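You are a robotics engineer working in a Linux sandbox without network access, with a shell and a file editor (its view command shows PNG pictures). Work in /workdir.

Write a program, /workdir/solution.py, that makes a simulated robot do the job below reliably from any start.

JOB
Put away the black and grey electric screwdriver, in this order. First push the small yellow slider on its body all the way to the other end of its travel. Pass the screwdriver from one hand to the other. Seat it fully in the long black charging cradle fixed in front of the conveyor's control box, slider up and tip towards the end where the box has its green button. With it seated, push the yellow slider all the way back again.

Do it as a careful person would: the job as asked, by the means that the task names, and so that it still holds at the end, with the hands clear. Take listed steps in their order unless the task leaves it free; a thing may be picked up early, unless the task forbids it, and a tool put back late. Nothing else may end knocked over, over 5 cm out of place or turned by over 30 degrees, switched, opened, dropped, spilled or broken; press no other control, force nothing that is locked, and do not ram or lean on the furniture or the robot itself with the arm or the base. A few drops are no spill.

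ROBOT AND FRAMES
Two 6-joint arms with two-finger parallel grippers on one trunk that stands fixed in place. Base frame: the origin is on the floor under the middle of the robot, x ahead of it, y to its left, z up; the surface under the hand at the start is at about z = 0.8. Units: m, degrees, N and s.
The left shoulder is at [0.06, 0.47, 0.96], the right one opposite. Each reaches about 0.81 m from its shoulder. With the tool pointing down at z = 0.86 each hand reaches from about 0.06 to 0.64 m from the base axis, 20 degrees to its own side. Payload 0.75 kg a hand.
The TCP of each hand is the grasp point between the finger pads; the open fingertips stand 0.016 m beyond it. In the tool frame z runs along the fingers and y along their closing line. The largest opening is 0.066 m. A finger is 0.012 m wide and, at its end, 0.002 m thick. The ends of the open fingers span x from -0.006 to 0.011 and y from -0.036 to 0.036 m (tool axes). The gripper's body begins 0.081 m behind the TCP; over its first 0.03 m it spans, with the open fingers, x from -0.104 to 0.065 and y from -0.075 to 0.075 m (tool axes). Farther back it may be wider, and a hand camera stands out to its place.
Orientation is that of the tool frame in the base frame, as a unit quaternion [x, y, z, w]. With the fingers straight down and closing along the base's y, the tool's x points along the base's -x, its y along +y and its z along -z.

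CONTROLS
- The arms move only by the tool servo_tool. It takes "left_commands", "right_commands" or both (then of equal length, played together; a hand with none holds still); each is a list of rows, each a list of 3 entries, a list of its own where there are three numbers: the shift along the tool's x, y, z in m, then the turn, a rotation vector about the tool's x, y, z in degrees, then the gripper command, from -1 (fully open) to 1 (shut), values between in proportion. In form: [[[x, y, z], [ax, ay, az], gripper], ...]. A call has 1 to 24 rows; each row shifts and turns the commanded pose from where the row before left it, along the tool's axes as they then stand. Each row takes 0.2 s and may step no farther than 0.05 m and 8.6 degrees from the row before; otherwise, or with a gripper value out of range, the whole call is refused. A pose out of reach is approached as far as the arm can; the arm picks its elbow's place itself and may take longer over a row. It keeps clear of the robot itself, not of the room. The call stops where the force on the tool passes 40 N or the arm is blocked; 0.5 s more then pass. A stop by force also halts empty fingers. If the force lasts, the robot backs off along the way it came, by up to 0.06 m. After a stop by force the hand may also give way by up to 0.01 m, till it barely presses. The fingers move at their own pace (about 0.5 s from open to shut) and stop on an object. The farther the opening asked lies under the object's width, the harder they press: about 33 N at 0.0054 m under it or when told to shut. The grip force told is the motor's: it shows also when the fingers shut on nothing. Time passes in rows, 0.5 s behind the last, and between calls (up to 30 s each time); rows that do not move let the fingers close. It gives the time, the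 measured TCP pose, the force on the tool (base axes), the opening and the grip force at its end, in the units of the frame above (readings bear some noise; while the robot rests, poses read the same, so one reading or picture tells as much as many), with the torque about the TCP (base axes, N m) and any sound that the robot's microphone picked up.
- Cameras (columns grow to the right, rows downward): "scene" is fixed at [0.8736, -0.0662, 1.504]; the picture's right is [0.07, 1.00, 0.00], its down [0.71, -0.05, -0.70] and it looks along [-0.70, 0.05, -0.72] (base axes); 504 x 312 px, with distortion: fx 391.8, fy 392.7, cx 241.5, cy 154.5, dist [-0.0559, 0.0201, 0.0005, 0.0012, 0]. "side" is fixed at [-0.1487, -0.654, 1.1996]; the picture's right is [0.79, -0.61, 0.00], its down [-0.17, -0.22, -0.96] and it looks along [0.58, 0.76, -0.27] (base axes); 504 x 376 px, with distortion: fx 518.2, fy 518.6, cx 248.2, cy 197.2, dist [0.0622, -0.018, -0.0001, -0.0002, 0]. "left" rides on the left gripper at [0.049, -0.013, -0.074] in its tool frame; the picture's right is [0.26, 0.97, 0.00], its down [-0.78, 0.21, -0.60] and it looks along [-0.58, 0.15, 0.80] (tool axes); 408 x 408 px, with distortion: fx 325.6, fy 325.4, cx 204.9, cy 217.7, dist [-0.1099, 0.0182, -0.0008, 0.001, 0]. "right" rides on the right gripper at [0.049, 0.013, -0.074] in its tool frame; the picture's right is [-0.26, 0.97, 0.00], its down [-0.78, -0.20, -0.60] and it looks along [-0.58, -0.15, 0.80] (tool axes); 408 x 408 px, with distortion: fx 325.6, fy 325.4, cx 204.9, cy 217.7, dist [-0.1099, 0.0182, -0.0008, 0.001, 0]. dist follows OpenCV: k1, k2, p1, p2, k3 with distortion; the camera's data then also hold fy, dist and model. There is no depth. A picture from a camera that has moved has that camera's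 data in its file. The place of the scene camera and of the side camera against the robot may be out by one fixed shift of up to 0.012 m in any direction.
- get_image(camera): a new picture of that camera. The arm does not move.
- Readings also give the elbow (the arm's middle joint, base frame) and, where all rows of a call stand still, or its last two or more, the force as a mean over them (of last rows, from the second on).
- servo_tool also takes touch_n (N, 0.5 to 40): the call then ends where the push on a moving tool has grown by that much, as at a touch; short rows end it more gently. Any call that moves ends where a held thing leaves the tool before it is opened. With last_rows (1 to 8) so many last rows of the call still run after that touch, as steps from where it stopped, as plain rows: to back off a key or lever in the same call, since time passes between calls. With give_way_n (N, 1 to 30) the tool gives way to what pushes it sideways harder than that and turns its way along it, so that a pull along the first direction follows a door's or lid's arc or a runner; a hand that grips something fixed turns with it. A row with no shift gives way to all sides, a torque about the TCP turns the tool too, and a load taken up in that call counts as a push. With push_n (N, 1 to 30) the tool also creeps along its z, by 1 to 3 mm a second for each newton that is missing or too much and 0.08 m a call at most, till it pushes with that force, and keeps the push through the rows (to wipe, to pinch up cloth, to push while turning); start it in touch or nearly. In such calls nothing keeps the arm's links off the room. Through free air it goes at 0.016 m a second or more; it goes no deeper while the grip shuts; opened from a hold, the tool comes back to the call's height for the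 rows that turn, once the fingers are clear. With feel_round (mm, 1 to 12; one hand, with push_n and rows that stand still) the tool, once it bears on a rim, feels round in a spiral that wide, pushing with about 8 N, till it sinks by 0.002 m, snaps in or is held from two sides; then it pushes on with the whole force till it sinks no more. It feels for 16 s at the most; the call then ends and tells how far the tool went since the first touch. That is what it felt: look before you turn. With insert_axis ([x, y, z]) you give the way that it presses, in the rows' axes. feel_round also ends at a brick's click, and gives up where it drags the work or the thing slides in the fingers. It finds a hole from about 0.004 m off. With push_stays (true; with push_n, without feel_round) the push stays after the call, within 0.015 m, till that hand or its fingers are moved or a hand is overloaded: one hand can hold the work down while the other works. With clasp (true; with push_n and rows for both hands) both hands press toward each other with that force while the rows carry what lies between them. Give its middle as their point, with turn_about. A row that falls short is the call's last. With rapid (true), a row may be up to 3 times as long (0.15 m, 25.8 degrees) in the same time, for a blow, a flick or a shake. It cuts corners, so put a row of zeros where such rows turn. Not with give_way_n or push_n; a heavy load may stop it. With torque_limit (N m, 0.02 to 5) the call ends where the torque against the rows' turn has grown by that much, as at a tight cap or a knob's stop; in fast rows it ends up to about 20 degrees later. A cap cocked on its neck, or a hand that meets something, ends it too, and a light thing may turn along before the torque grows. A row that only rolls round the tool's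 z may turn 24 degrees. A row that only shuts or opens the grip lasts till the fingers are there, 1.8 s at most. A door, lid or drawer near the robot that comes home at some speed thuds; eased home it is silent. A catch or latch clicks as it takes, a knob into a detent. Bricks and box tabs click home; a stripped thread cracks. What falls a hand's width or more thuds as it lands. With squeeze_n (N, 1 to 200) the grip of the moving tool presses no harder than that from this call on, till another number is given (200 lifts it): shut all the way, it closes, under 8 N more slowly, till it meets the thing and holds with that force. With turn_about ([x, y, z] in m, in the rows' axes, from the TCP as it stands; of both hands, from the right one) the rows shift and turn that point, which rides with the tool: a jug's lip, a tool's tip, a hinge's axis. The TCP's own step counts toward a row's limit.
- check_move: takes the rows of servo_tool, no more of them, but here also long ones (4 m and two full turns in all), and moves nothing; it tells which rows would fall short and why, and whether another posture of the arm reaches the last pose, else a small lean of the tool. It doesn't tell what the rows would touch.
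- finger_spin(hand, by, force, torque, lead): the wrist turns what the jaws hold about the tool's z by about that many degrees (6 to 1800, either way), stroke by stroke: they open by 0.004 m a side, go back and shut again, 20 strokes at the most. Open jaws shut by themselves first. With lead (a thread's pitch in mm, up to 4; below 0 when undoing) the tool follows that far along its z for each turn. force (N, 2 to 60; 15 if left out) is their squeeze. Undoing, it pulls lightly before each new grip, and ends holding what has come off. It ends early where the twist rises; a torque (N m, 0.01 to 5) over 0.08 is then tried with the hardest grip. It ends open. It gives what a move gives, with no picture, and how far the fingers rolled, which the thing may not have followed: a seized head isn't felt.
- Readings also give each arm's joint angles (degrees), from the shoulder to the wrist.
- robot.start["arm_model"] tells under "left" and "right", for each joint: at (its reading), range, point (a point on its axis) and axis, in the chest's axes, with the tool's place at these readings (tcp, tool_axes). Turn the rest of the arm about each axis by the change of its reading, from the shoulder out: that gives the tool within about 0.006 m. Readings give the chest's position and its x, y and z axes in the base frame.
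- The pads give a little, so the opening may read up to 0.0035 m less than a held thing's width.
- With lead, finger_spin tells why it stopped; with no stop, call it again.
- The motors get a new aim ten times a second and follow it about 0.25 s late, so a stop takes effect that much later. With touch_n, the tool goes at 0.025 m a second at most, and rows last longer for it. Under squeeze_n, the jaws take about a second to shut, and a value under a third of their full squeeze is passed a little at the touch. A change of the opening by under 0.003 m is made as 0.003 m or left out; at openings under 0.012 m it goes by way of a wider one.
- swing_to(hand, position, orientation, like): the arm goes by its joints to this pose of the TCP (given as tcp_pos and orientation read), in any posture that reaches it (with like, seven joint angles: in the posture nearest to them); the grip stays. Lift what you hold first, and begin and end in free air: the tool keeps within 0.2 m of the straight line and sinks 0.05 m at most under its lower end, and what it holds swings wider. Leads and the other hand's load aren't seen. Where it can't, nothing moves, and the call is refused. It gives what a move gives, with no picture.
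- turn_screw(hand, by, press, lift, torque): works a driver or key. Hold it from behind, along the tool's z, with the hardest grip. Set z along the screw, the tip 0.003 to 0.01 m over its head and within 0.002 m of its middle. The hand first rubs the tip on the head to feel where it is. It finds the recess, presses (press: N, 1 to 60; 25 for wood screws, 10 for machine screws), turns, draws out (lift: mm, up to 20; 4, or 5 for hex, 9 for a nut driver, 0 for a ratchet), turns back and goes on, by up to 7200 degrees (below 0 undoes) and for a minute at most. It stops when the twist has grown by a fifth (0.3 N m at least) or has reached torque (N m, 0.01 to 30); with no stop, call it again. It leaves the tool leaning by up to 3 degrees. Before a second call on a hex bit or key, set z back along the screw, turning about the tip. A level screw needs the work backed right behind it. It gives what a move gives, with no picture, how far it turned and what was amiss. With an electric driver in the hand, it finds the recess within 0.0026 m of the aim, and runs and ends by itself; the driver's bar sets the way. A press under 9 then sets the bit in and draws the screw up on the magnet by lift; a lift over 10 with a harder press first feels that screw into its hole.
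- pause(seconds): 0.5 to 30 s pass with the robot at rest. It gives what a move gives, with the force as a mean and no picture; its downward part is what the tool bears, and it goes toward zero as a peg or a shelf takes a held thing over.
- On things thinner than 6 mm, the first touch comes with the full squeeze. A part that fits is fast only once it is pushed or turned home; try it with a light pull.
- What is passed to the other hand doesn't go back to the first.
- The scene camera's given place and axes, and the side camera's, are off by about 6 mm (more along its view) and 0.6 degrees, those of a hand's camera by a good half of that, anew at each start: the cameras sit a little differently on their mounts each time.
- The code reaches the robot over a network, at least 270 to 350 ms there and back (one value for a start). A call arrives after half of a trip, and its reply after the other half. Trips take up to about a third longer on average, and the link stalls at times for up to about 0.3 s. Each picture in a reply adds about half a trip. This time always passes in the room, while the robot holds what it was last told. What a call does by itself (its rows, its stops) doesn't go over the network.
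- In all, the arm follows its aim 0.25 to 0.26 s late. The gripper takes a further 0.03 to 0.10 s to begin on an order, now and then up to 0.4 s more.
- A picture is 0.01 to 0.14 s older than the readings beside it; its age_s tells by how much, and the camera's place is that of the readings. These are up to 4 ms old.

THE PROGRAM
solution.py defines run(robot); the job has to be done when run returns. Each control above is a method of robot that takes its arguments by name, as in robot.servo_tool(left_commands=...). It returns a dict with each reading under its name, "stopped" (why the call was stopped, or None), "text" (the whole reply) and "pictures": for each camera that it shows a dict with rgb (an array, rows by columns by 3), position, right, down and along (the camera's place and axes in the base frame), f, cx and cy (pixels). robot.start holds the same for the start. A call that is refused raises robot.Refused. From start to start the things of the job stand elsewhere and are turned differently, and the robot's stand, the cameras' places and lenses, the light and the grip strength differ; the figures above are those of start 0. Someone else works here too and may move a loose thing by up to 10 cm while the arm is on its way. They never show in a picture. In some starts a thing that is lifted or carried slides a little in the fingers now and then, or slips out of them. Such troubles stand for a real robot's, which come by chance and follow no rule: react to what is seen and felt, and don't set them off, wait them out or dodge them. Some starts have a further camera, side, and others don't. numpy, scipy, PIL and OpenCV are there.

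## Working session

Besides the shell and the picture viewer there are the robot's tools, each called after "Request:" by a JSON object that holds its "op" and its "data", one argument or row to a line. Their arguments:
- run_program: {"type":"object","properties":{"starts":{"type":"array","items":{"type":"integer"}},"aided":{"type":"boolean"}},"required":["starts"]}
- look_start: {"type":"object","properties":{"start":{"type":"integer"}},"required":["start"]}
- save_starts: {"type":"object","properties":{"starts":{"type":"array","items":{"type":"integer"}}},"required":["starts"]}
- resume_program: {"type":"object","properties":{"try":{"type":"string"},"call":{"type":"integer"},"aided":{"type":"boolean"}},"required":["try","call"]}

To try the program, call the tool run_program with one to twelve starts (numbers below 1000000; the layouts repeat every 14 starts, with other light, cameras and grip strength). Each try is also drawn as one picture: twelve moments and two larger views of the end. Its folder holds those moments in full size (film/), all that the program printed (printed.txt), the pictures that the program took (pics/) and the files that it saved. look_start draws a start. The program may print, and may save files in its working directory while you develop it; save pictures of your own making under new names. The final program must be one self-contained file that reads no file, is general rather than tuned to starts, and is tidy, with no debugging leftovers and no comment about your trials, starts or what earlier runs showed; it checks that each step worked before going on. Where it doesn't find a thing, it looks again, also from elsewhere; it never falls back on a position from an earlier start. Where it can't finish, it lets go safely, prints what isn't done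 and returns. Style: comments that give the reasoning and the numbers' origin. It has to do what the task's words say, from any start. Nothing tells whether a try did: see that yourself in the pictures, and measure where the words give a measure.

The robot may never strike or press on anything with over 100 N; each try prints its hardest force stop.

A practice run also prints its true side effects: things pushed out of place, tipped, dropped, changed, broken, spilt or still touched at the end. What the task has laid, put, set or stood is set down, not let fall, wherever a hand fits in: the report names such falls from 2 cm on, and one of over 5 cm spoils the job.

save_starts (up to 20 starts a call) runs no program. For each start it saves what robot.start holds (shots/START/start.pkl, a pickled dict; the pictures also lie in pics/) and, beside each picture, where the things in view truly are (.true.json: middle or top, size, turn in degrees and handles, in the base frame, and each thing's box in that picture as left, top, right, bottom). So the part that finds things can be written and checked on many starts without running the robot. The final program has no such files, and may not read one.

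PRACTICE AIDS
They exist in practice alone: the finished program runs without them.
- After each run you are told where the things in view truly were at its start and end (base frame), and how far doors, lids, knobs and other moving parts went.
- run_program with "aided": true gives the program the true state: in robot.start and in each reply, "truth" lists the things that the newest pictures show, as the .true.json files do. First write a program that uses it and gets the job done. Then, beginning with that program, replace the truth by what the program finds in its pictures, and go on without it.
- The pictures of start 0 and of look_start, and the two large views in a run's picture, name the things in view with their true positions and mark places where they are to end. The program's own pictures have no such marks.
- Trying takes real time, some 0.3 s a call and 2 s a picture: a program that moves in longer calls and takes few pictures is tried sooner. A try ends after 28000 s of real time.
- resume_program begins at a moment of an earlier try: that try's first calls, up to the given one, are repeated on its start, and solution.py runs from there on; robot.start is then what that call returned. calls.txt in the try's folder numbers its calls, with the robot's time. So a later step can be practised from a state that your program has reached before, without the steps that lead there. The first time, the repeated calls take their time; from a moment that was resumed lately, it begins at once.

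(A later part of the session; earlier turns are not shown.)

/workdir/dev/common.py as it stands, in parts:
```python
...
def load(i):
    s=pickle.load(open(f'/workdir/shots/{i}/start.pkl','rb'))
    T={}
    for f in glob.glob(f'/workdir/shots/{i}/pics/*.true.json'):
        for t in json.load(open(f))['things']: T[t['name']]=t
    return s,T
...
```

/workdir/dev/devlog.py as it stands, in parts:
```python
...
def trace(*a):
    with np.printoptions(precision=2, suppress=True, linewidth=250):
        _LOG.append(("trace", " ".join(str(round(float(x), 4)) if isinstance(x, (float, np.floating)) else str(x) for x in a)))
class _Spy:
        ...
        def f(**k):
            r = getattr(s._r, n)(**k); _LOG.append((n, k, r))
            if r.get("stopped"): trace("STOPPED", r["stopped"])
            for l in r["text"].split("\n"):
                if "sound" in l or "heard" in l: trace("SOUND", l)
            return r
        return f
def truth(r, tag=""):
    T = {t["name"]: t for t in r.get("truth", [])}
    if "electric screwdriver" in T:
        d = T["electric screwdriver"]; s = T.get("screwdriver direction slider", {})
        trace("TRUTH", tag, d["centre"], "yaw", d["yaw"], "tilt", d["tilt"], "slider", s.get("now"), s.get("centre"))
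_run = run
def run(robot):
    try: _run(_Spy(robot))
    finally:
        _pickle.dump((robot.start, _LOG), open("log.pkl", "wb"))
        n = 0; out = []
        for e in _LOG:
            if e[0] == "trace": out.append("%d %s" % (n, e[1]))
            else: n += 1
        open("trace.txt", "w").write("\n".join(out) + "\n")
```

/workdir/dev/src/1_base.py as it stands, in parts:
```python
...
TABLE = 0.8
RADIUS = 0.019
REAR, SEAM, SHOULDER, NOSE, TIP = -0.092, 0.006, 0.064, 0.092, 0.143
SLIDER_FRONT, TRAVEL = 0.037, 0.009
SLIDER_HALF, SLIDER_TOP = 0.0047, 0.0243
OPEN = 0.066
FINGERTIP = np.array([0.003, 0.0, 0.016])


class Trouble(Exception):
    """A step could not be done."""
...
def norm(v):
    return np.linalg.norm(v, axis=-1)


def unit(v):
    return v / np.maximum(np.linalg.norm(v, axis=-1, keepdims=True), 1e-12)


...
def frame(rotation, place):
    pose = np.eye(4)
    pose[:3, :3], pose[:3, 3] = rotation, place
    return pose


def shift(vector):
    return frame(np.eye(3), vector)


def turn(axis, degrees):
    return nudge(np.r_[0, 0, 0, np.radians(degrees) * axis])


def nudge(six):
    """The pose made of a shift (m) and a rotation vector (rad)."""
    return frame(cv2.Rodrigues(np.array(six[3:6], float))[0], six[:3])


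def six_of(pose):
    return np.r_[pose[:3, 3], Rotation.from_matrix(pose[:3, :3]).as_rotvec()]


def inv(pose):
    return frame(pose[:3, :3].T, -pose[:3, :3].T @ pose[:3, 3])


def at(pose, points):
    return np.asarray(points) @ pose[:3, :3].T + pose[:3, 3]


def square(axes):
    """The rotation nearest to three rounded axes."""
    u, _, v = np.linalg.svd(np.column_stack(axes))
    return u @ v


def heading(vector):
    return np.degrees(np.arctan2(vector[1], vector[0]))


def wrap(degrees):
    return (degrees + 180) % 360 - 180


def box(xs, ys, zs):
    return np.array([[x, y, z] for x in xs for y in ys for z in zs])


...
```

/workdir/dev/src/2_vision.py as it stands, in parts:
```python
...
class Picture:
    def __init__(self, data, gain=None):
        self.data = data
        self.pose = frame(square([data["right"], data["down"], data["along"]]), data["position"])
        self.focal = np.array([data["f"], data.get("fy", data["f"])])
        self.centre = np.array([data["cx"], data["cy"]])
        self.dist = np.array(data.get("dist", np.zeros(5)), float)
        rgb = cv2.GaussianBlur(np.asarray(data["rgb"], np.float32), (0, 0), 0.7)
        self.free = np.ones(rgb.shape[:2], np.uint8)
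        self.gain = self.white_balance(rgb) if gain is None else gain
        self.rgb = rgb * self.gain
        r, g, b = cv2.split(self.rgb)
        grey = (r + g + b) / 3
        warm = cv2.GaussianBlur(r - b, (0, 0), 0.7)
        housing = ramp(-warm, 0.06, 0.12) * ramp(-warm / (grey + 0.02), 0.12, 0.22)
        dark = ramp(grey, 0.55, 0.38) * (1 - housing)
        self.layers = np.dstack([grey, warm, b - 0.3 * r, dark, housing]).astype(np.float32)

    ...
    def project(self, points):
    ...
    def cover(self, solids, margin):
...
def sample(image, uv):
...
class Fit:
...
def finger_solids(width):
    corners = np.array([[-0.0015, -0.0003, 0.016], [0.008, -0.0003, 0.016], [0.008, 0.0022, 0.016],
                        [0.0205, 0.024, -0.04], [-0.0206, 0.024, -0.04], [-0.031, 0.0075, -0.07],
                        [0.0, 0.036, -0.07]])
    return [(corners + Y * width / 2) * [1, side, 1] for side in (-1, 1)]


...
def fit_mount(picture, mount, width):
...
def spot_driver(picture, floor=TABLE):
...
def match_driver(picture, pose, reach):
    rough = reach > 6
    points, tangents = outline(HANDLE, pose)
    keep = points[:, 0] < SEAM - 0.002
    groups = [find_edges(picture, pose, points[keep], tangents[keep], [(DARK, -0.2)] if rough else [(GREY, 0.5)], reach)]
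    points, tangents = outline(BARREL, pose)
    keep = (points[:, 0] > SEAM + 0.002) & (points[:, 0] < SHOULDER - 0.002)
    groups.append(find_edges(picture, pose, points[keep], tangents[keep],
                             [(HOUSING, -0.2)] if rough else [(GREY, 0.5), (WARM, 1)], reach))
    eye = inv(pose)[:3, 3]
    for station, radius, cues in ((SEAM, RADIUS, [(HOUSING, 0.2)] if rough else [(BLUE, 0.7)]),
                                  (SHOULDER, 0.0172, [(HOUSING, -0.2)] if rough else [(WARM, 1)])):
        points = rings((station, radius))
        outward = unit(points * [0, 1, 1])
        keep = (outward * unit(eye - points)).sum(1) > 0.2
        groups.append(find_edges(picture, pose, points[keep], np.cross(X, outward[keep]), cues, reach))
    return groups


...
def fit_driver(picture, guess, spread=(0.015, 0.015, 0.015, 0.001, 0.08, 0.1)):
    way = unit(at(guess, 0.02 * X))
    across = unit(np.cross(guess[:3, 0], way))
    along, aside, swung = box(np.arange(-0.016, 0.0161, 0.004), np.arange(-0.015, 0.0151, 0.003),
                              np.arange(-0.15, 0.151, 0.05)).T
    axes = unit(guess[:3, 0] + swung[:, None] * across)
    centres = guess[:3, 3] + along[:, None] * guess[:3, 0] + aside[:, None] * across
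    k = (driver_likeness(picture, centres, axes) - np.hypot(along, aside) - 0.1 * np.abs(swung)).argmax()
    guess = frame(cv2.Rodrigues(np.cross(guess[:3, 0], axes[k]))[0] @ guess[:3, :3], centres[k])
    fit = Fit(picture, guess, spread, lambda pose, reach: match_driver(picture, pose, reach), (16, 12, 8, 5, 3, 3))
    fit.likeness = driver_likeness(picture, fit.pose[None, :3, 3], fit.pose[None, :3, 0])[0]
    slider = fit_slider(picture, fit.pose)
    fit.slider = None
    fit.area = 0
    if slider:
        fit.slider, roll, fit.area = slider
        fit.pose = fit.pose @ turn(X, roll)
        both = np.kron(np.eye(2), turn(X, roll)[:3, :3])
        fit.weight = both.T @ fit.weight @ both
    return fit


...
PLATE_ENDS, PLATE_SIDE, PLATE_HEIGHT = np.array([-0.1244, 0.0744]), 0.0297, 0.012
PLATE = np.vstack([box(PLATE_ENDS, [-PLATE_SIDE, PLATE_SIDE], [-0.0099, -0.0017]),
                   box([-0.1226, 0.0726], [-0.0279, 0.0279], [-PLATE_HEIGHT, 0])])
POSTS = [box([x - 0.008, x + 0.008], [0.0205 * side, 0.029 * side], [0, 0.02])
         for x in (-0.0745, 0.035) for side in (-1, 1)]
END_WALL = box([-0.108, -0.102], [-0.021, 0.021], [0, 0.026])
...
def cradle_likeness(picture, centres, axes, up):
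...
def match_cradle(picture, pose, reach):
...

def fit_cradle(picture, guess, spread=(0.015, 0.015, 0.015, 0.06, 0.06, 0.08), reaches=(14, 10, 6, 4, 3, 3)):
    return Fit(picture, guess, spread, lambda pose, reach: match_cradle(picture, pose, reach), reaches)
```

```bash
cd /workdir/dev; cat > src/3_arm.py <<'EOF'


# ---------------------------------------------------------------- the arms

JOINTS = [0, 1, 3, 4, 5, 6]     # of the seven angles read, the third stands for no real joint
# Degrees by which each joint trails its aim because of friction. Those of the first
# three joints, which place the hand, differ from arm to arm and are refined on the way.
FRICTION = np.array([0.12, 1.0, 0.45, 0.12, 0.2, 0.15])


class Arm:
    """One arm, its gripper and its camera."""

    def __init__(self, robot, name):
        self.robot, self.name = robot, name
        start = robot.start
        model = start["arm_model"][name]
        chest = frame(square(start["chest axes"]), start["chest position"])
        self.zero = np.array(model["at"])[JOINTS]
        self.limits = np.array(model["range"])[JOINTS].T
        self.points = at(chest, model["point"])[JOINTS]
        self.axes = unit(np.array(model["axis"])[JOINTS] @ chest[:3, :3].T)
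        self.tool_at_zero = chest @ frame(square(model["tool_axes"]), model["tcp"])
        self.shoulder = self.points[0]
        self.side = np.sign(self.shoulder[1])
        self.friction = FRICTION.copy()
        self.lead = np.zeros(6)     # how far each joint's aim now lies ahead of the joint
        self.tilt = np.eye(3)       # turns the attitude that the motors tell into the true one
        self.grip = -1.0
        self.load = None            # the screwdriver's pose in the tool frame while it is held
        self.joints = np.array(start[name + "_joint angles"])[JOINTS]
        self.read(start)
        self.lead[:] = 0
        picture = Picture(start["pictures"][name])
        self.gain = picture.gain
        self.mount = self.told_mount = inv(self.told) @ picture.pose
        self.mount_support = 0.0

    def read(self, reply):
        self.reply = reply
        self.width = reply[self.name + "_width"]
        self.stand_at(frame(Rotation.from_quat(reply[self.name + "_orientation"]).as_matrix(),
                            reply[self.name + "_tcp_pos"]), np.array(reply[self.name + "_joint angles"])[JOINTS])

    def stand_at(self, told, near):
        """Note a new reading. A joint that has moved trails its aim by the whole friction."""
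        joints = self.solve(told, near)     # finer than the angles read, which are rounded to 0.1
        went = joints - self.joints
        self.lead = np.where(np.abs(went) > 0.08, np.sign(went) * self.friction, self.lead)
        self.told, self.joints = told, joints

    @property
    def pose(self):
        return frame(self.tilt @ self.told[:3, :3], self.told[:3, 3])

    @property
    def holding(self):
        """The 38 mm body reads up to 3.5 mm less in the pads, and less again off its widest line."""
        return self.grip > 0.9 and 0.026 < self.width < 0.046

    def level_by(self, seen):
        """Learn the tool's true tilt from a thing that lies level, and give that thing's corrected pose.

        The readings are off by up to 6 degrees; a larger roll is the thing's own, and then only its axis counts.
        """
        relative = inv(self.pose) @ seen
        up = (seen if abs(roll_of(seen)) < 7 else upright(seen))[:3, 2]
        self.tilt = cv2.Rodrigues(np.cross(up, Z))[0] @ self.tilt
        return self.pose @ relative

    def forward(self, joints):
        """The tool's pose at these joint angles, and its Jacobian."""
        rotation, place = np.eye(3), np.zeros(3)
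        axes, points = [], []
        for axis, point, angle in zip(self.axes, self.points, np.radians(joints - self.zero)):
            axes.append(rotation @ axis)
            points.append(rotation @ point + place)
            rotation = rotation @ cv2.Rodrigues(axis * angle)[0]
            place = points[-1] - rotation @ point
        tool = frame(rotation, place) @ self.tool_at_zero
        return tool, np.hstack([np.cross(axes, tool[:3, 3] - np.array(points)), axes]).T

    def solve(self, goal, joints):
        """Joint angles for a told pose, by damped Newton steps from the given ones."""
        for _ in range(30):
            tool, slope = self.forward(joints)
            miss = np.r_[goal[:3, 3] - tool[:3, 3], cv2.Rodrigues(goal[:3, :3] @ tool[:3, :3].T)[0].ravel()]
            if norm(miss) < 2e-5:
                break
            step = np.linalg.solve(slope.T @ slope + 1e-4 * np.eye(6), slope.T @ miss)
            joints = joints + np.degrees(step) / max(1, 2 * np.abs(step).max())
        return joints

    def slack(self, joints):
        """Degrees to spare before a joint's end, a straight elbow or a straight wrist."""
        return min((joints - self.limits[0]).min() - 3, (self.limits[1] - joints).min() - 3,
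                   joints[2] - 18, joints[4] - 4)

    def posture(self, pose):
        """Joint angles for a pose with the elbow up and the wrist bent down, or None."""
        goal = frame(self.tilt.T @ pose[:3, :3], pose[:3, 3])
        seed = np.array([-self.side * heading(at(goal, -WRIST * Z) - self.shoulder), 20, 75, 0, 75, 0])
        seed[5] = heading(self.forward(seed)[0][:3, :3].T @ goal[:3, 0]) * -self.side
        joints = wrap(self.solve(goal, seed))
        reached = norm(six_of(inv(goal) @ self.forward(joints)[0])) < 1e-3
        return joints if reached and self.slack(joints) > 0 else None

    def reaches(self, poses, spare):
        postures = (self.posture(pose) for pose in poses)
        return all(joints is not None and self.slack(joints) > spare for joints in postures)

    def plan(self, pose, speed):
        """Joint angles row by row along the straight way to a pose, speeding up and slowing down."""
        end = self.posture(pose)
        if end is None:
            raise Trouble(f"the {self.name} arm does not reach {np.round(pose[:3, 3], 3)}")
        way = six_of(inv(self.pose) @ pose)
        angle = max(np.degrees(norm(way[3:])), np.abs(end - self.joints).max())
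        count = int(np.ceil(1.3 * max(norm(way[:3]) / (0.2 * speed), angle / min(6, 60 * speed), 1.5)))
        pace = np.minimum(np.minimum(np.arange(count), np.arange(count)[::-1]) + 0.5, 0.23 * count)
        parts = np.cumsum(pace) / pace.sum()
        path = [self.joints]
        for part in parts:
            path.append(self.solve(self.told @ nudge(part * way), path[-1]))
        if np.abs(path[-1] - end).max() > 1 or min(map(self.slack, path)) < -3:
            # The shortest turn runs into a joint's end, so the joints choose the attitudes on the way.
            trace("JOINTWAY", self.name, self.joints, end)
            path = [self.joints]
            for part in parts:
                joints = self.joints + part * (end - self.joints)
                straight = self.solve(frame(self.forward(joints)[0][:3, :3], at(self.told, part * way[:3])), joints)
                path.append(straight if self.slack(straight) > -3 else joints)
        return np.array(path)

    def send(self, rows):
        for first in range(0, len(rows), 24):
            try:
                reply = self.robot.servo_tool(**{self.name + "_commands": rows[first:first + 24]})
            except self.robot.Refused as refusal:
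                raise Trouble(f"a move of the {self.name} arm was refused: {refusal}") from refusal
            self.read(reply)
            self.other.read(reply)
            if reply["stopped"]:
                self.lead[:] = 0    # a stop puts the aim back on the measured pose
                raise Trouble(reply["stopped"])

    def play(self, path):
        """Follow a path with each joint's aim ahead of it by that joint's friction."""
        before = lead = self.lead
        last, mark, rows = self.forward(path[0] + lead)[0], path[0], []
        for index, joints in enumerate(path[1:], 1):
            ahead = path[min(index + 3, len(path) - 1)] - mark
            moving = np.abs(ahead) > 0.06
            lead = np.where(moving, np.sign(ahead) * self.friction, lead)
            mark = np.where(moving, joints, mark)
            tool = self.forward(joints + lead)[0]
            step = six_of(inv(last) @ tool)
            rows.append([step[:3].tolist(), np.degrees(step[3:]).tolist(), self.grip])
            last = tool
        self.send(rows + [[[0, 0, 0], [0, 0, 0], self.grip]])
        goal, slope = self.forward(path[-1])
        short = np.r_[np.degrees(np.linalg.solve(slope[:3, :3], (goal - self.told)[:3, 3])), 0, 0, 0]
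        trace("play", self.name, len(rows), "flip", (lead - before)[:3], "dq", path[-1] - path[0], "short", short[:3], "mm", 1000 * (goal - self.told)[:3, 3], "fr", self.friction[:3])
        stuck = np.abs(self.joints - path[0]) < 0.08
        self.lead = np.where(stuck, np.clip(lead + short, -1.5 * self.friction, 1.5 * self.friction), lead)
        return np.where((lead * before < -0.5 * self.friction ** 2) & (np.abs(path[-1] - path[0]) < 12),
                        short * np.sign(lead), 0)

    def move(self, pose, speed=0.15, within=None, free=True):
        """Go to a pose, and correct what is left until it is `within` that distance.

        A joint that turns back with nothing touching the hand ends short by twice the error
        in its friction, so such a move refines that figure.
        """
        for _ in range(5):
            short = self.play(self.plan(pose, speed))
            if free and self.load is None and self.reply["time"] > self.loaded_at + 15:
                change = np.clip(self.friction + 0.3 * short, 0.5 * FRICTION, 1.7 * FRICTION) / self.friction
                self.friction, self.lead = self.friction * change, self.lead * change
            if within is None or norm((pose - self.pose)[:3, 3]) < within:
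                break
            speed = 0.03

    def set_fingers(self, width):
        self.grip = float(1 - 2 * width / OPEN)
        if self.load is not None:
            self.load, self.loaded_at = None, self.reply["time"]
        self.send([[[0, 0, 0], [0, 0, 0], self.grip]] * 2)

    def look(self):
        """A picture from the hand's camera, with the fingers masked and the camera's true place."""
        picture = Picture(self.robot.get_image(camera=self.name)["pictures"][self.name], self.gain)
        self.stand_at(picture.pose @ inv(self.told_mount), self.joints)
        if self.mount_support < 0.97 and self.width > OPEN - 0.001:
            fit = fit_mount(picture, self.mount, OPEN)
            if fit.support > max(self.mount_support, 0.5):
                self.mount, self.mount_support = inv(fit.pose), fit.support
                trace("mount", self.name, fit.support, 1000 * six_of(inv(self.told_mount) @ self.mount))
        picture.pose = self.pose @ self.mount
        picture.free = 1 - picture.cover([at(inv(self.mount), solid) for solid in finger_solids(self.width)], 4)
        return picture
EOF
python - <<'EOF'
p='src/3_arm.py';s=open(p).read()
s=s.replace("""        self.joints = np.array(start[name""","""        self.loaded_at = -np.inf    # the arm goes on bearing up a load for some seconds after it
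        self.other = None
        self.joints = np.array(start[name""")
open(p,'w').write(s)
p='src/1_base.py';s=open(p).read()
s=s.replace('''def box(xs''','''def upright(pose):
    """The pose turned about its x axis until its z points as nearly up as it can."""
    across = unit(np.cross(Z, pose[:3, 0]))
    return frame(np.column_stack([pose[:3, 0], across, np.cross(pose[:3, 0], across)]), pose[:3, 3])


def roll_of(pose):
    return np.degrees(np.arctan2(pose[2, 1], pose[2, 2]))


def slope_of(pose):
    return np.degrees(np.arcsin(np.clip(pose[2, 0], -1, 1)))


def box(xs''').replace("OPEN = 0.066\n","OPEN = 0.066\nWRIST = 0.2\n")
open(p,'w').write(s)
p='src/2_vision.py';s=open(p).read()
a=s.index('def fit_cradle')
s=s[:a]+'''def fit_cradle(picture, guess):
    span = np.arange(-0.032, 0.0321, 0.004)
    along, aside, swung = box(span, span, np.radians(np.arange(-9, 9.1, 3))).T
    centres = np.vstack([at(guess, np.column_stack([along, aside, 0 * along + up])) for up in (-0.012, 0, 0.012)])
    axes = np.tile(unit(guess[:3, 0] + swung[:, None] * guess[:3, 1]), (3, 1))
    k = cradle_likeness(picture, centres, axes, guess[:3, 2]).argmax()
    guess = frame(np.column_stack([axes[k], np.cross(guess[:3, 2], axes[k]), guess[:3, 2]]), centres[k])
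    return Fit(picture, guess, (0.015, 0.015, 0.015, 0.06, 0.06, 0.08),
               lambda pose, reach: match_cradle(picture, pose, reach), (18, 14, 9, 6, 4, 3, 3))
'''
s=s.replace('''    keep = points[:, 0] < SEAM - 0.002
''','''    keep = (points[:, 0] < SEAM - 0.002) & (sample(picture.murky, picture.project(at(pose, points))) < 0.5)
''').replace('''        self.gain = self.white''','''        self.murky = np.zeros_like(self.free)
        self.gain = self.white''')
open(p,'w').write(s)
EOF
cat > src/4_job.py <<'EOF'


# ---------------------------------------------------------------- the job

MIDDLE = np.array([0.36, 0.0, TABLE + RADIUS])
LIFT = 0.027
NARROW = 0.05


def attitude(station, height, lean=0, roll=0, spin=0, point=FINGERTIP * X):
    return (shift(station * X) @ turn(X, roll) @ shift(height * Z) @ turn(Y, lean) @ turn(X, 180) @ turn(Z, spin)
            @ shift(-point))


def giving_grip(roll=0):
    return attitude(0.019, 0.004 + 0.0002 * abs(roll), 28, roll)


def seating_grip(roll=-12):
    return attitude(-0.027, 0.006, -28, roll)


def raised(pose, height):
    return shift(height * Z) @ pose


class OutOfReach(Trouble):
    """The screwdriver has to be laid elsewhere before this step."""


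class Job:
    def __init__(self, robot):
        self.robot = robot
        self.left, self.right = Arm(robot, "left"), Arm(robot, "right")
        self.left.other, self.right.other = self.right, self.left
        self.cradle = self.driver = self.slider = self.first_end = None
        self.pushed = self.passed = self.seated = self.pushed_back = False

    # ------------------------------------------------------------ looking

    def pictures(self):
        fixed = [name for name in ("scene", "side") if name in self.robot.start["pictures"]]
        return ([Picture(self.robot.get_image(camera=name)["pictures"][name]) for name in fixed]
                + [self.left.look(), self.right.look()])

    def rise(self, arm, height=TABLE + 0.11):
        for back in (0, 0.02, 0.04, 0.06):
            pose = shift(back * unit((arm.shoulder - arm.pose[:3, 3]) * [1, 1, 0])) @ raised(arm.pose, height - arm.pose[2, 3])
            if arm.pose[2, 3] < height - 0.02 and arm.reaches([pose], 0):
                return arm.move(pose, 0.1)

    def park(self, arm):
        pose = shift([0.3, 0.36 * arm.side, 1.0]) @ turn(Y, 180)
        if norm((pose - arm.pose)[:3, 3]) > 0.03:
            self.rise(arm)
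            arm.move(pose, 0.2)

    def peer_at(self, arm, place):
        self.rise(arm)
        outward = shift([place[0], place[1], TABLE]) @ turn(Z, heading(arm.shoulder - place))
        for back in np.arange(0.03, 0.3, 0.03):
            pose = outward @ attitude(back, 0.17)
            if arm.reaches([pose], 5):
                arm.move(pose, 0.2)
                break
        return arm.look()

    def search(self, arm, spot, confirm, what):
        self.park(arm.other)
        hints = sorted((spot(picture) for picture in self.pictures()), key=lambda hint: -hint[0])
        trace("hints", [(round(float(s), 2), p[:3, 3]) for s, p in hints if p is not None])
        places = [pose[:3, 3] for score, pose in hints if score > 0.35]
        for place in places + list(box([0.5, 0.33], np.array([0.35, 0.15, -0.05, -0.2]) * arm.side, [TABLE])):
            score, pose = spot(self.peer_at(arm, place))
            trace("peer", place, score)
            if score > 0.3 and confirm(pose):
                return
        raise Trouble(f"the {what} was not found")

    def see_cradle(self, guess):
        arm = self.right
        for height in (0.1, 0.06):
            view = raised(guess @ seating_grip(), RADIUS + height)
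            if not arm.reaches([view], 0):
                return False
            arm.move(view)
            picture = arm.look()
            fit = fit_cradle(picture, inv(picture.pose) @ guess)
            keep_picture("cradle", arm, picture, guess)
            trace("cradle", fit.support, fit.count, show(picture.pose @ fit.pose))
            if fit.support < 0.55:
                return False
            guess = arm.level_by(picture.pose @ fit.pose)
        self.cradle = shift(guess[:3, 3]) @ turn(Z, heading(guess[:3, 0]))
        return True

    def see(self, arm, guess=None, lying=True):
        picture = arm.look()
        picture.murky = picture.cover([at(inv(picture.pose) @ self.cradle, solid) for solid in POSTS + [PLATE, END_WALL]], 8)
        guess = self.driver if guess is None else guess
        keep_picture("see", arm, picture, guess)
        fit = fit_driver(picture, inv(picture.pose) @ guess)
        if not fit.sure:
            trace("unsure", fit.support, fit.count, fit.likeness, fit.slider)
            score, guess = spot_driver(picture)
            if score > 0.3:
                fit = fit_driver(picture, inv(picture.pose) @ guess)
        trace("see", arm.name, "OK" if fit.sure else "FAIL", round(fit.support, 2), fit.count, round(fit.likeness, 2), "slider", fit.slider, show(picture.pose @ fit.pose), "tip", 1000 * at(inv(picture.pose @ fit.pose) @ arm.pose, FINGERTIP), truth(arm.reply))
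        if not fit.sure:
            return False
        self.driver, self.slider = picture.pose @ fit.pose, fit.slider
        if lying and self.slider and not self.by_cradle() and abs(slope_of(self.driver)) < 7:
            self.driver = arm.level_by(self.driver)
        return True

    def keep_in_sight(self, arm, lying=True):
        before = self.driver
        if not self.see(arm, lying=lying) or norm(at(self.driver, 0.03 * X) - at(before, 0.03 * X)) > 0.015:
            raise Trouble("the screwdriver is no longer where it was")

    def hover(self, arm, options):
        """Bring the hand over the screwdriver in the first of the options that the arm can do."""
        self.park(arm.other)
        for _ in range(6):
            if self.driver is None:
                self.search(arm, spot_driver, lambda pose: self.see(arm, pose), "screwdriver")
            before = self.driver
            choice = next(((option, poses) for spare in (12, 3) for option, poses in options()
                           if arm.reaches(poses, spare)), None)
            if choice is None:
                raise OutOfReach(f"the {arm.name} hand cannot get at the screwdriver")
            option, (view, *_) = choice
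            if norm(six_of(inv(arm.pose) @ view) * [1, 1, 1, 0.1, 0.1, 0.1]) > 0.08:
                self.rise(arm)
            arm.move(view)
            if not self.see(arm):
                self.driver = None
            elif norm(six_of(inv(upright(before)) @ upright(self.driver)) * [1, 1, 1, 0.1, 0.1, 0.1]) < 0.02:
                return option
        raise Trouble("the screwdriver could not be kept in sight")

    def by_cradle(self):
        ends = at(inv(self.cradle) @ self.driver, np.linspace(REAR, NOSE, 8)[:, None] * X)
        return ((np.abs(ends[:, 0] - PLATE_ENDS.mean()) < 0.12) & (np.abs(ends[:, 1]) < PLATE_SIDE + RADIUS)).any()

    def in_cradle(self):
        seat = inv(self.cradle) @ self.driver
        along, aside, up = at(seat, SLIDER_FRONT * X) - [SLIDER_FRONT, 0, RADIUS]
        trace("seat?", 1000 * np.array([along, aside, up]), show(seat))
        return (abs(along) < 0.008 and abs(aside) < 0.007 and abs(up) < 0.006 and self.slider is not None
                and abs(heading(seat[:, 0])) < 6 and abs(slope_of(seat)) < 5 and abs(roll_of(seat)) < 12)

    # ------------------------------------------------------------ the slider

    def slider_end(self):
        ends = [end for end in (SLIDER_FRONT, SLIDER_REAR) if self.slider and abs(self.slider - end) < 0.003]
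        return ends[0] if ends else None

    def push_slider(self, arm, start, end):
        way = np.sign(end - start)
        touch = start - way * (SLIDER_HALF + 0.0025)

        def fingers(option, travel, height):
            lean, roll, spin = option
            top = at(self.driver, [touch + way * travel, 0, RADIUS])
            height += 0.0047 * abs(np.sin(np.radians(roll)))
            return (raised(frame(upright(self.driver)[:3, :3], top), height)
                    @ attitude(0, 0, -way * lean, roll, spin, FINGERTIP))

        def options():
            inward = np.sign(at(inv(upright(self.driver)), arm.shoulder)[1])
            for roll in (0, 8, 16, 24, -16):
                for lean in (20, 30, 5):
                    option = lean, -inward * roll, -inward * 90
                    yield option, [fingers(option, -0.007, 0.06), fingers(option, TRAVEL, 0)]

        for clearance in (0.0016, 0.001, 0.0, -0.001, -0.002):
            option = self.hover(arm, options)
            if self.slider is None or abs(roll_of(self.driver)) > 20:
                raise OutOfReach("the slider does not face up")
            arm.move(fingers(option, -0.007, 0.022), 0.08)
            self.keep_in_sight(arm)
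            if self.slider_end() == end:
                return
            arm.set_fingers(0)
            arm.move(fingers(option, -0.006, 0.008), 0.04)
            arm.move(fingers(option, -0.005, clearance), 0.03, within=0.0012, free=False)
            for _ in range(10):
                off = inv(upright(self.driver))[:3, :3] @ (at(arm.pose, FINGERTIP) - at(fingers(option, 0, clearance), FINGERTIP))
                travel = way * off[0]
                trace("push", option, 1000 * off, truth(arm.reply))
                if "click" in arm.reply["text"] or travel > TRAVEL:
                    break
                arm.move(fingers(option, max(travel, -0.002) + 0.003, clearance), 0.02, free=False)
            arm.move(fingers(option, travel - 0.008, 0.03), 0.05, within=0.008, free=False)
            arm.set_fingers(OPEN)
            if self.see(arm) and self.slider_end() == end:
                return
        raise Trouble("the slider did not go over")

    # ------------------------------------------------------------ holding

    def pick(self, arm, options):
        grip = self.hover(arm, lambda: ((grip, [raised(upright(self.driver) @ grip, 0.06), upright(self.driver) @ grip])
                                        for grip in options()))
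        arm.move(raised(upright(self.driver) @ grip, 0.035), 0.08)
        self.keep_in_sight(arm)
        if self.by_cradle():
            arm.set_fingers(NARROW)
        arm.move(upright(self.driver) @ grip, 0.05, within=0.0025, free=False)
        self.take_hold(arm)

    def take_hold(self, arm):
        arm.set_fingers(0)
        trace("width", arm.width)
        if not arm.holding:
            raise Trouble(f"the {arm.name} hand closed on nothing")
        arm.load = inv(arm.pose) @ self.driver
        if not self.by_cradle() and self.see(arm, lying=False):
            arm.load = inv(arm.pose) @ self.driver

    def carry(self, arm, goal, speed=0.08, within=0.004):
        arm.move(goal @ inv(arm.load), speed, within)
        self.driver = arm.pose @ arm.load
        self.check_hold(arm)

    def check_hold(self, arm):
        if not arm.holding:
            raise Trouble(f"the screwdriver slipped out of the {arm.name} hand")
        if not self.see(arm, arm.pose @ arm.load, lying=False):
            raise Trouble(f"the screwdriver has slid in the {arm.name} hand")
        slid = six_of(inv(arm.pose @ arm.load) @ self.driver)
        trace("slid", 1000 * slid[:3], np.degrees(slid[3:]), arm.width)
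        arm.load = inv(arm.pose) @ self.driver

    def meeting(self):
        return shift(MIDDLE) @ turn(Z, heading(self.cradle[:, 0]))

    def hand_over(self):
        left, right = self.left, self.right
        self.carry(left, raised(self.driver, LIFT), 0.05, 0.006)
        self.carry(left, raised(self.meeting(), LIFT))
        behind = shift(-0.055 * X) @ seating_grip()
        right.move(raised(self.driver @ shift(-0.03 * X) @ behind, 0.07))
        right.move(raised(self.driver @ behind, 0.04), 0.08)
        self.see(right, lying=False)
        right.move(self.driver @ shift(0.01 * X) @ behind, 0.06, within=0.004)
        self.keep_in_sight(right, lying=False)
        right.move(self.driver @ seating_grip(), 0.05, within=0.0025)
        self.keep_in_sight(right, lying=False)
        if not left.holding:
            raise Trouble("the screwdriver slipped out of the left hand")
        self.take_hold(right)
        left.set_fingers(OPEN)
        self.passed = right.holding
        left.move(left.pose @ shift(-0.07 * Z), 0.07)
        self.park(left)
        self.check_hold(right)

    def seat(self):
        arm = self.right
        seat = self.cradle @ shift([-0.001, 0, RADIUS])
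        if not self.by_cradle():
            self.carry(arm, seat @ shift([0, 0.08, LIFT]))
        arm.move(raised(seat, LIFT) @ inv(arm.load), 0.06, within=0.0025)
        arm.move(raised(seat, -0.003) @ inv(arm.load), 0.03)
        self.driver = arm.pose @ arm.load
        trace("lowered", show(inv(seat) @ self.driver), truth(arm.reply))
        arm.set_fingers(NARROW)
        arm.move(raised(arm.pose, 0.06), 0.05)
        arm.set_fingers(OPEN)
        self.seated = self.see(arm, seat) and self.in_cradle()

    def work(self):
        if self.cradle is None:
            self.search(self.right, spot_cradle, self.see_cradle, "cradle")
        self.push_slider(self.left, SLIDER_FRONT, SLIDER_REAR)
        self.pick(self.left, lambda: map(giving_grip, (0, 8, -8, 16, -16)))
        self.hand_over()
        self.seat()
        self.push_slider(self.right, SLIDER_REAR, SLIDER_FRONT)
        self.in_cradle()
        self.park(self.right)


def run(robot):
    job = Job(robot)
    try:
        job.work()
    except Trouble as trouble:
        print(trouble)
        trace("TROUBLE", trouble, truth(job.left.reply))
        job.pictures()
        trace(truth(robot.pause(seconds=3)))
EOF
python - <<'EOF'
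p='src/1_base.py';s=open(p).read()
s=s.replace("SLIDER_HALF, SLIDER_TOP =","SLIDER_REAR = SLIDER_FRONT - TRAVEL\nSLIDER_HALF, SLIDER_TOP =")
open(p,'w').write(s)
p='src/2_vision.py';s=open(p).read()
s=s.replace('''        fit.weight = both.T @ fit.weight @ both
''','''        fit.weight = both.T @ fit.weight @ both
    fit.sure = fit.count > 35 and fit.support > (0.4 if slider else 0.6)
''')
open(p,'w').write(s)
p='devlog.py';s=open(p).read()
a=s.index('def truth');b=s.index('_run = run')
s=s[:a]+'''def truth(r, tag=""):
    T = {t["name"]: t for t in r.get("truth", [])}
    if "electric screwdriver" in T:
        d = T["electric screwdriver"]; s = T.get("screwdriver direction slider", {})
        return f"| TRUE {d['centre']} y{d['yaw']} t{d['tilt']} s{s.get('now')}"
    return ""
def show(p): return "(%.1f %.1f %.1f h%.1f s%.1f r%.1f)" % (*(1000 * p[:3, 3]), heading(p[:, 0]), slope_of(p), roll_of(p))
_PICS = []
def keep_picture(tag, arm, pic, guess):
    import inspect
    tag = [f.function for f in inspect.stack()[1:6] if f.function not in ("see", "keep_in_sight", "<lambda>")][0]
    _PICS.append(("%d%s" % (sum(e[0] != "trace" for e in _LOG), tag), arm.name, pic.data, arm.gain, pic.pose, arm.mount, arm.width, guess, pic.murky))
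'''+s[b:]
s=s.replace('''        n = 0; out''','''        _pickle.dump(_PICS, open("pics.pkl", "wb"))
        n = 0; out''')
open(p,'w').write(s)
EOF
cat > build.sh <<'EOF'
#!/bin/sh
cd /workdir/dev; cat src/[1-4]*.py devlog.py > ../solution.py; cd ..; python -c "import solution"
EOF
chmod +x build.sh; ./build.sh; python -c "
import pickle
s=pickle.load(open('/workdir/shots/0/start.pkl','rb'));p=s['pictures']['left'];print({k:v for k,v in p.items() if k!='rgb'})"
```

```text
{'position': array([0.2786, 0.1224, 1.1089]), 'right': array([-0.256 ,  0.9667,  0.0099]), 'down': array([0.7801, 0.2006, 0.5927]), 'along': array([ 0.5709,  0.1594, -0.8054]), 'f': 325.6, 'cx': 204.9, 'cy': 217.7, 'fy': 325.4, 'dist': array([-0.1099,  0.0182, -0.0008,  0.001 ,  0.    ]), 'model': 'radial', 'age_s': 0.048}
```

Request:
{"op": "run_program", "data": {
  "starts": [6,1,2,4],
  "aided": true
}}

```text
start 6: the program ran to its end; ended at 22 s after 13 calls; force stops 1, the hardest at 40 N; side effects: none; picture: runs/008_start6/film.png
truly, at the start (base frame, m): screwdriver direction slider middle [0.369, -0.006, 0.841], slid to 0.0 (shut 0.0, open 0.009); electric screwdriver middle [0.359, -0.042, 0.819], turned -106.0 degrees; charging cradle top [0.567, -0.05, 0.812], turned -90.0 degrees; screwdriver chuck middle [0.387, 0.053, 0.819], slid to -0.0 (shut 0.0, open 0.003); screwdriver bit middle [0.394, 0.078, 0.819], turned to 0.0 degrees (shut 0.0, open 360.0); belt direction switch middle [0.638, -0.147, 0.87], turned to 45.0 degrees (shut -45.0, open 45.0); belt speed dial middle [0.638, -0.202, 0.87], turned to 0.0 degrees (shut -135.0, open 135.0); red stop button middle [0.638, -0.095, 0.866], slid to -0.0 (shut 0.0, open 0.004); green start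 button middle [0.638, -0.048, 0.866], slid to -0.0 (shut 0.0, open 0.004); emergency stop button middle [0.665, -0.263, 0.884], slid to 0.0 (shut 0.0, open 0.006); steel screw dish middle [0.584, 0.085, 0.809], turned -90.0 degrees; main switch middle [0.692, -0.19, 0.87], turned to 90.0 degrees (shut 0.0, open 90.0); lid middle [0.678, -0.41, 0.943], turned -90.0 degrees
truly, at the end (base frame, m): screwdriver direction slider middle [0.369, -0.006, 0.841], slid to 0.0 (shut 0.0, open 0.009); electric screwdriver middle [0.359, -0.042, 0.819], turned -106.0 degrees; charging cradle top [0.567, -0.05, 0.812], turned -90.0 degrees; red stop button middle [0.638, -0.095, 0.866], slid to -0.0 (shut 0.0, open 0.004); green start button middle [0.638, -0.048, 0.866], slid to -0.0 (shut 0.0, open 0.004); belt direction switch middle [0.638, -0.147, 0.87], turned to 45.0 degrees (shut -45.0, open 45.0); belt speed dial middle [0.638, -0.202, 0.87], turned to 0.0 degrees (shut -135.0, open 135.0); main switch middle [0.692, -0.19, 0.87], turned to 90.0 degrees (shut 0.0, open 90.0); steel screw dish middle [0.584, 0.085, 0.809], turned -90.0 degrees; screwdriver chuck middle [0.387, 0.053, 0.819], slid to -0.0 (shut 0.0, open 0.003); emergency stop button middle [0.665, -0.263, 0.884], slid to 0.0 (shut 0.0, open 0.006); screwdriver bit middle [0.394, 0.078, 0.819], turned to 0.0 degrees (shut 0.0, open 360.0); lid middle [0.678, -0.41, 0.943], turned -90.0 degrees; detergent bottle middle [0.678, -0.41, 0.874], turned -90.0 degrees; second radio mute key middle [0.86, -0.344, 0.888], slid to -0.0 (shut 0.0, open 0.001); second radio aux key middle [0.862, -0.344, 0.904], slid to -0.0 (shut 0.0, open 0.001)
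truly, parts that move: screwdriver direction slider slides from 0 (shut) to 9 (open) mm: 0 at the start, 0 to 0 on the way, 0 at the end; screwdriver chuck slides from 0 (shut) to 3 (open) mm: -0 at the start, -0 to -0 on the way, -0 at the end; screwdriver bit turns from 0 (shut) to 360 (open) degrees: 0 at the start, 0 to 0 on the way, 0 at the end; belt direction switch turns from -45 (shut) to 45 (open) degrees: 45 at the start, 45 to 45 on the way, 45 at the end; belt speed dial turns from -135 (shut) to 135 (open) degrees: 0 at the start, 0 to 0 on the way, 0 at the end; red stop button slides from 0 (shut) to 4 (open) mm: -0 at the start, -0 to -0 on the way, -0 at the end; green start button slides from 0 (shut) to 4 (open) mm: -0 at the start, -0 to -0 on the way, -0 at the end; emergency stop button slides from 0 (shut) to 6 (open) mm: 0 at the start, 0 to 0 on the way, 0 at the end
stopped in row 21 (right hand): the force on the tool passed its limit at 40 N (the readings are from after the stop); the commanded pose is now the measured one

start 1: the program ran to its end; ended at 165 s after 96 calls; force stops 0; side effects: none; picture: runs/008_start1/film.png
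truly, at the start (base frame, m): screwdriver direction slider middle [0.407, 0.184, 0.841], slid to 0.0 (shut 0.0, open 0.009); electric screwdriver middle [0.423, 0.151, 0.819], turned -65.0 degrees; charging cradle top [0.517, -0.1, 0.812], turned -90.0 degrees; screwdriver bit middle [0.371, 0.264, 0.819], turned to 0.0 degrees (shut 0.0, open 360.0); screwdriver chuck middle [0.381, 0.24, 0.819], slid to -0.0 (shut 0.0, open 0.003); green start button middle [0.588, -0.098, 0.866], slid to -0.0 (shut 0.0, open 0.004); red stop button middle [0.588, -0.145, 0.866], slid to -0.0 (shut 0.0, open 0.004); belt direction switch middle [0.588, -0.197, 0.87], turned to 45.0 degrees (shut -45.0, open 45.0); pan head screw middle [0.603, 0.121, 0.807], turned 9.0 degrees; pan head screw middle [0.595, 0.109, 0.807], turned -62.0 degrees; pan head screw middle [0.591, 0.097, 0.807], turned 137.0 degrees; belt speed dial middle [0.588, -0.252, 0.87], turned to 0.0 degrees (shut -135.0, open 135.0); steel screw dish middle [0.605, 0.101, 0.809], turned -90.0 degrees; pan head screw middle [0.602, 0.095, 0.807], turned 19.0 degrees; pan head screw middle [0.616, 0.109, 0.807], turned -68.0 degrees; pan head screw middle [0.615, 0.097, 0.807], turned 142.0 degrees
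truly, at the end (base frame, m): screwdriver direction slider middle [0.516, -0.062, 0.853], slid to 0.0 (shut 0.0, open 0.009); electric screwdriver middle [0.517, -0.099, 0.831], turned -90.0 degrees; charging cradle top [0.517, -0.1, 0.812], turned -90.0 degrees; belt speed dial middle [0.588, -0.252, 0.87], turned to 0.0 degrees (shut -135.0, open 135.0); emergency stop button middle [0.615, -0.313, 0.884], slid to 0.0 (shut 0.0, open 0.006); contact block slider middle [0.536, -0.56, 0.845], slid to 0.045 (shut 0.0, open 0.045); lid middle [0.628, -0.46, 0.943], turned -90.0 degrees; belt direction switch middle [0.588, -0.197, 0.87], turned to 45.0 degrees (shut -45.0, open 45.0); detergent bottle middle [0.628, -0.46, 0.874], turned -90.0 degrees; red stop button middle [0.588, -0.145, 0.866], slid to -0.0 (shut 0.0, open 0.004); main switch middle [0.642, -0.24, 0.87], turned to 90.0 degrees (shut 0.0, open 90.0); black test lead middle [0.539, -0.644, 0.866]; green start button middle [0.588, -0.098, 0.866], slid to -0.0 (shut 0.0, open 0.004); test supply switch middle [0.48, -0.745, 0.884], turned to -45.0 degrees (shut -45.0, open 45.0); sponge tub middle [0.626, -0.59, 0.82], turned -90.0 degrees; screwdriver bit middle [0.516, 0.026, 0.831], turned to 0.0 degrees (shut 0.0, open 360.0)
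truly, parts that move: screwdriver direction slider slides from 0 (shut) to 9 (open) mm: 0 at the start, 0 to 9 on the way, 0 at the end; screwdriver bit turns from 0 (shut) to 360 (open) degrees: 0 at the start, 0 to 0 on the way, 0 at the end; screwdriver chuck slides from 0 (shut) to 3 (open) mm: -0 at the start, -0 to -0 on the way, -0 at the end; green start button slides from 0 (shut) to 4 (open) mm: -0 at the start, -0 to -0 on the way, -0 at the end; red stop button slides from 0 (shut) to 4 (open) mm: -0 at the start, -0 to -0 on the way, -0 at the end; belt direction switch turns from -45 (shut) to 45 (open) degrees: 45 at the start, 45 to 45 on the way, 45 at the end; belt speed dial turns from -135 (shut) to 135 (open) degrees: 0 at the start, 0 to 0 on the way, 0 at the end; scan button slides from 0 (shut) to 2 (open) mm: -0 at the start, -0 to -0 on the way, -0 at the end

start 2: the program ran to its end; ended at 56 s after 37 calls; force stops 1, the hardest at 40 N; side effects: driver is still touched; picture: runs/008_start2/film.png
truly, at the start (base frame, m): screwdriver direction slider middle [0.351, 0.341, 0.841], slid to 0.0 (shut 0.0, open 0.009); electric screwdriver middle [0.362, 0.305, 0.819], turned -73.0 degrees; charging cradle top [0.517, -0.1, 0.812], turned -90.0 degrees; screwdriver chuck middle [0.334, 0.4, 0.819], slid to -0.0 (shut 0.0, open 0.003); screwdriver bit middle [0.327, 0.425, 0.819], turned to -0.0 degrees (shut 0.0, open 360.0); green start button middle [0.588, -0.098, 0.866], slid to -0.0 (shut 0.0, open 0.004); red stop button middle [0.588, -0.145, 0.866], slid to -0.0 (shut 0.0, open 0.004); belt direction switch middle [0.588, -0.197, 0.87], turned to 45.0 degrees (shut -45.0, open 45.0); steel screw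 dish middle [0.605, 0.184, 0.809], turned -90.0 degrees; belt speed dial middle [0.588, -0.252, 0.87], turned to 0.0 degrees (shut -135.0, open 135.0)
truly, at the end (base frame, m): screwdriver direction slider middle [0.352, 0.34, 0.841], slid to 0.0001 (shut 0.0, open 0.009); electric screwdriver middle [0.362, 0.305, 0.819], turned -74.0 degrees; charging cradle top [0.517, -0.1, 0.812], turned -90.0 degrees; screwdriver chuck middle [0.334, 0.4, 0.819], slid to -0.0 (shut 0.0, open 0.003); screwdriver bit middle [0.327, 0.424, 0.819], turned to 0.0 degrees (shut 0.0, open 360.0); steel screw dish middle [0.605, 0.184, 0.809], turned -90.0 degrees; belt speed dial middle [0.588, -0.252, 0.87], turned to 0.0 degrees (shut -135.0, open 135.0); emergency stop button middle [0.615, -0.313, 0.884], slid to 0.0 (shut 0.0, open 0.006); yellow code scanner middle [0.535, 0.66, 0.813], turned -90.0 degrees; belt direction switch middle [0.588, -0.197, 0.87], turned to 45.0 degrees (shut -45.0, open 45.0); contact block slider middle [0.536, -0.56, 0.845], slid to 0.045 (shut 0.0, open 0.045); lid middle [0.628, -0.46, 0.943], turned -90.0 degrees; detergent bottle middle [0.628, -0.46, 0.874], turned -90.0 degrees; red stop button middle [0.588, -0.145, 0.866], slid to -0.0 (shut 0.0, open 0.004); main switch middle [0.642, -0.24, 0.87], turned to 90.0 degrees (shut 0.0, open 90.0); black test lead middle [0.539, -0.644, 0.866]
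truly, parts that move: screwdriver direction slider slides from 0 (shut) to 9 (open) mm: 0 at the start, 0 to 4.2 on the way, 0.1 at the end; screwdriver chuck slides from 0 (shut) to 3 (open) mm: -0 at the start, -0 to -0 on the way, -0 at the end; screwdriver bit turns from 0 (shut) to 360 (open) degrees: -0 at the start, -0 to -0 on the way, 0 at the end; green start button slides from 0 (shut) to 4 (open) mm: -0 at the start, -0 to -0 on the way, -0 at the end; red stop button slides from 0 (shut) to 4 (open) mm: -0 at the start, -0 to -0 on the way, -0 at the end; belt direction switch turns from -45 (shut) to 45 (open) degrees: 45 at the start, 45 to 45 on the way, 45 at the end; belt speed dial turns from -135 (shut) to 135 (open) degrees: 0 at the start, 0 to 0 on the way, 0 at the end; main switch turns from 0 (shut) to 90 (open) degrees: 90 at the start, 90 to 90 on the way, 90 at the end
stopped in row 4 (left hand): the force on the tool passed its limit at 40 N (the readings are from after the stop); the commanded pose is now the measured one

start 4: the program ran to its end; ended at 193 s after 117 calls; force stops 0; side effects: none; picture: runs/008_start4/film.png
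truly, at the start (base frame, m): screwdriver direction slider middle [0.319, -0.068, 0.841], slid to 0.0 (shut 0.0, open 0.009); electric screwdriver middle [0.356, -0.068, 0.819], turned 0.0 degrees; charging cradle top [0.517, -0.15, 0.812], turned -90.0 degrees; screwdriver chuck middle [0.257, -0.069, 0.819], slid to -0.0 (shut 0.0, open 0.003); screwdriver bit middle [0.231, -0.069, 0.819], turned to -0.0 degrees (shut 0.0, open 360.0); belt direction switch middle [0.588, -0.247, 0.87], turned to 45.0 degrees (shut -45.0, open 45.0); belt speed dial middle [0.588, -0.302, 0.87], turned to 0.0 degrees (shut -135.0, open 135.0); red stop button middle [0.588, -0.195, 0.866], slid to -0.0 (shut 0.0, open 0.004); green start button middle [0.588, -0.148, 0.866], slid to -0.0 (shut 0.0, open 0.004); emergency stop button middle [0.615, -0.363, 0.884], slid to 0.0 (shut 0.0, open 0.006); steel screw dish middle [0.637, -0.015, 0.809], turned -90.0 degrees; main switch middle [0.642, -0.29, 0.87], turned to 90.0 degrees (shut 0.0, open 90.0); lid middle [0.628, -0.51, 0.943], turned -90.0 degrees; detergent bottle middle [0.628, -0.51, 0.874], turned -90.0 degrees
truly, at the end (base frame, m): screwdriver direction slider middle [0.516, -0.111, 0.853], slid to 0.0 (shut 0.0, open 0.009); electric screwdriver middle [0.516, -0.148, 0.831], turned -89.0 degrees; charging cradle top [0.517, -0.15, 0.812], turned -90.0 degrees; belt speed dial middle [0.588, -0.302, 0.87], turned to 0.0 degrees (shut -135.0, open 135.0); belt direction switch middle [0.588, -0.247, 0.87], turned to 45.0 degrees (shut -45.0, open 45.0); emergency stop button middle [0.615, -0.363, 0.884], slid to 0.0 (shut 0.0, open 0.006); red stop button middle [0.588, -0.195, 0.866], slid to -0.0 (shut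 0.0, open 0.004); lid middle [0.628, -0.51, 0.943], turned -90.0 degrees; main switch middle [0.642, -0.29, 0.87], turned to 90.0 degrees (shut 0.0, open 90.0); contact block slider middle [0.536, -0.61, 0.845], slid to 0.045 (shut 0.0, open 0.045); green start button middle [0.588, -0.148, 0.866], slid to -0.0 (shut 0.0, open 0.004); detergent bottle middle [0.628, -0.51, 0.874], turned -90.0 degrees; yellow code scanner middle [0.535, 0.61, 0.813], turned -90.0 degrees; screwdriver chuck middle [0.514, -0.049, 0.831], slid to -0.0 (shut 0.0, open 0.003); screwdriver bit middle [0.514, -0.023, 0.831], turned to -0.0 degrees (shut 0.0, open 360.0); black test lead middle [0.539, -0.694, 0.866]
truly, parts that move: screwdriver direction slider slides from 0 (shut) to 9 (open) mm: 0 at the start, 0 to 9 on the way, 0 at the end; screwdriver chuck slides from 0 (shut) to 3 (open) mm: -0 at the start, -0 to -0 on the way, -0 at the end; screwdriver bit turns from 0 (shut) to 360 (open) degrees: -0 at the start, -0 to -0 on the way, -0 at the end; belt direction switch turns from -45 (shut) to 45 (open) degrees: 45 at the start, 45 to 45 on the way, 45 at the end; belt speed dial turns from -135 (shut) to 135 (open) degrees: 0 at the start, 0 to 0 on the way, 0 at the end; red stop button slides from 0 (shut) to 4 (open) mm: -0 at the start, -0 to -0 on the way, -0 at the end; green start button slides from 0 (shut) to 4 (open) mm: -0 at the start, -0 to -0 on the way, -0 at the end; emergency stop button slides from 0 (shut) to 6 (open) mm: 0 at the start, 0 to 0 on the way, 0 at the end
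```

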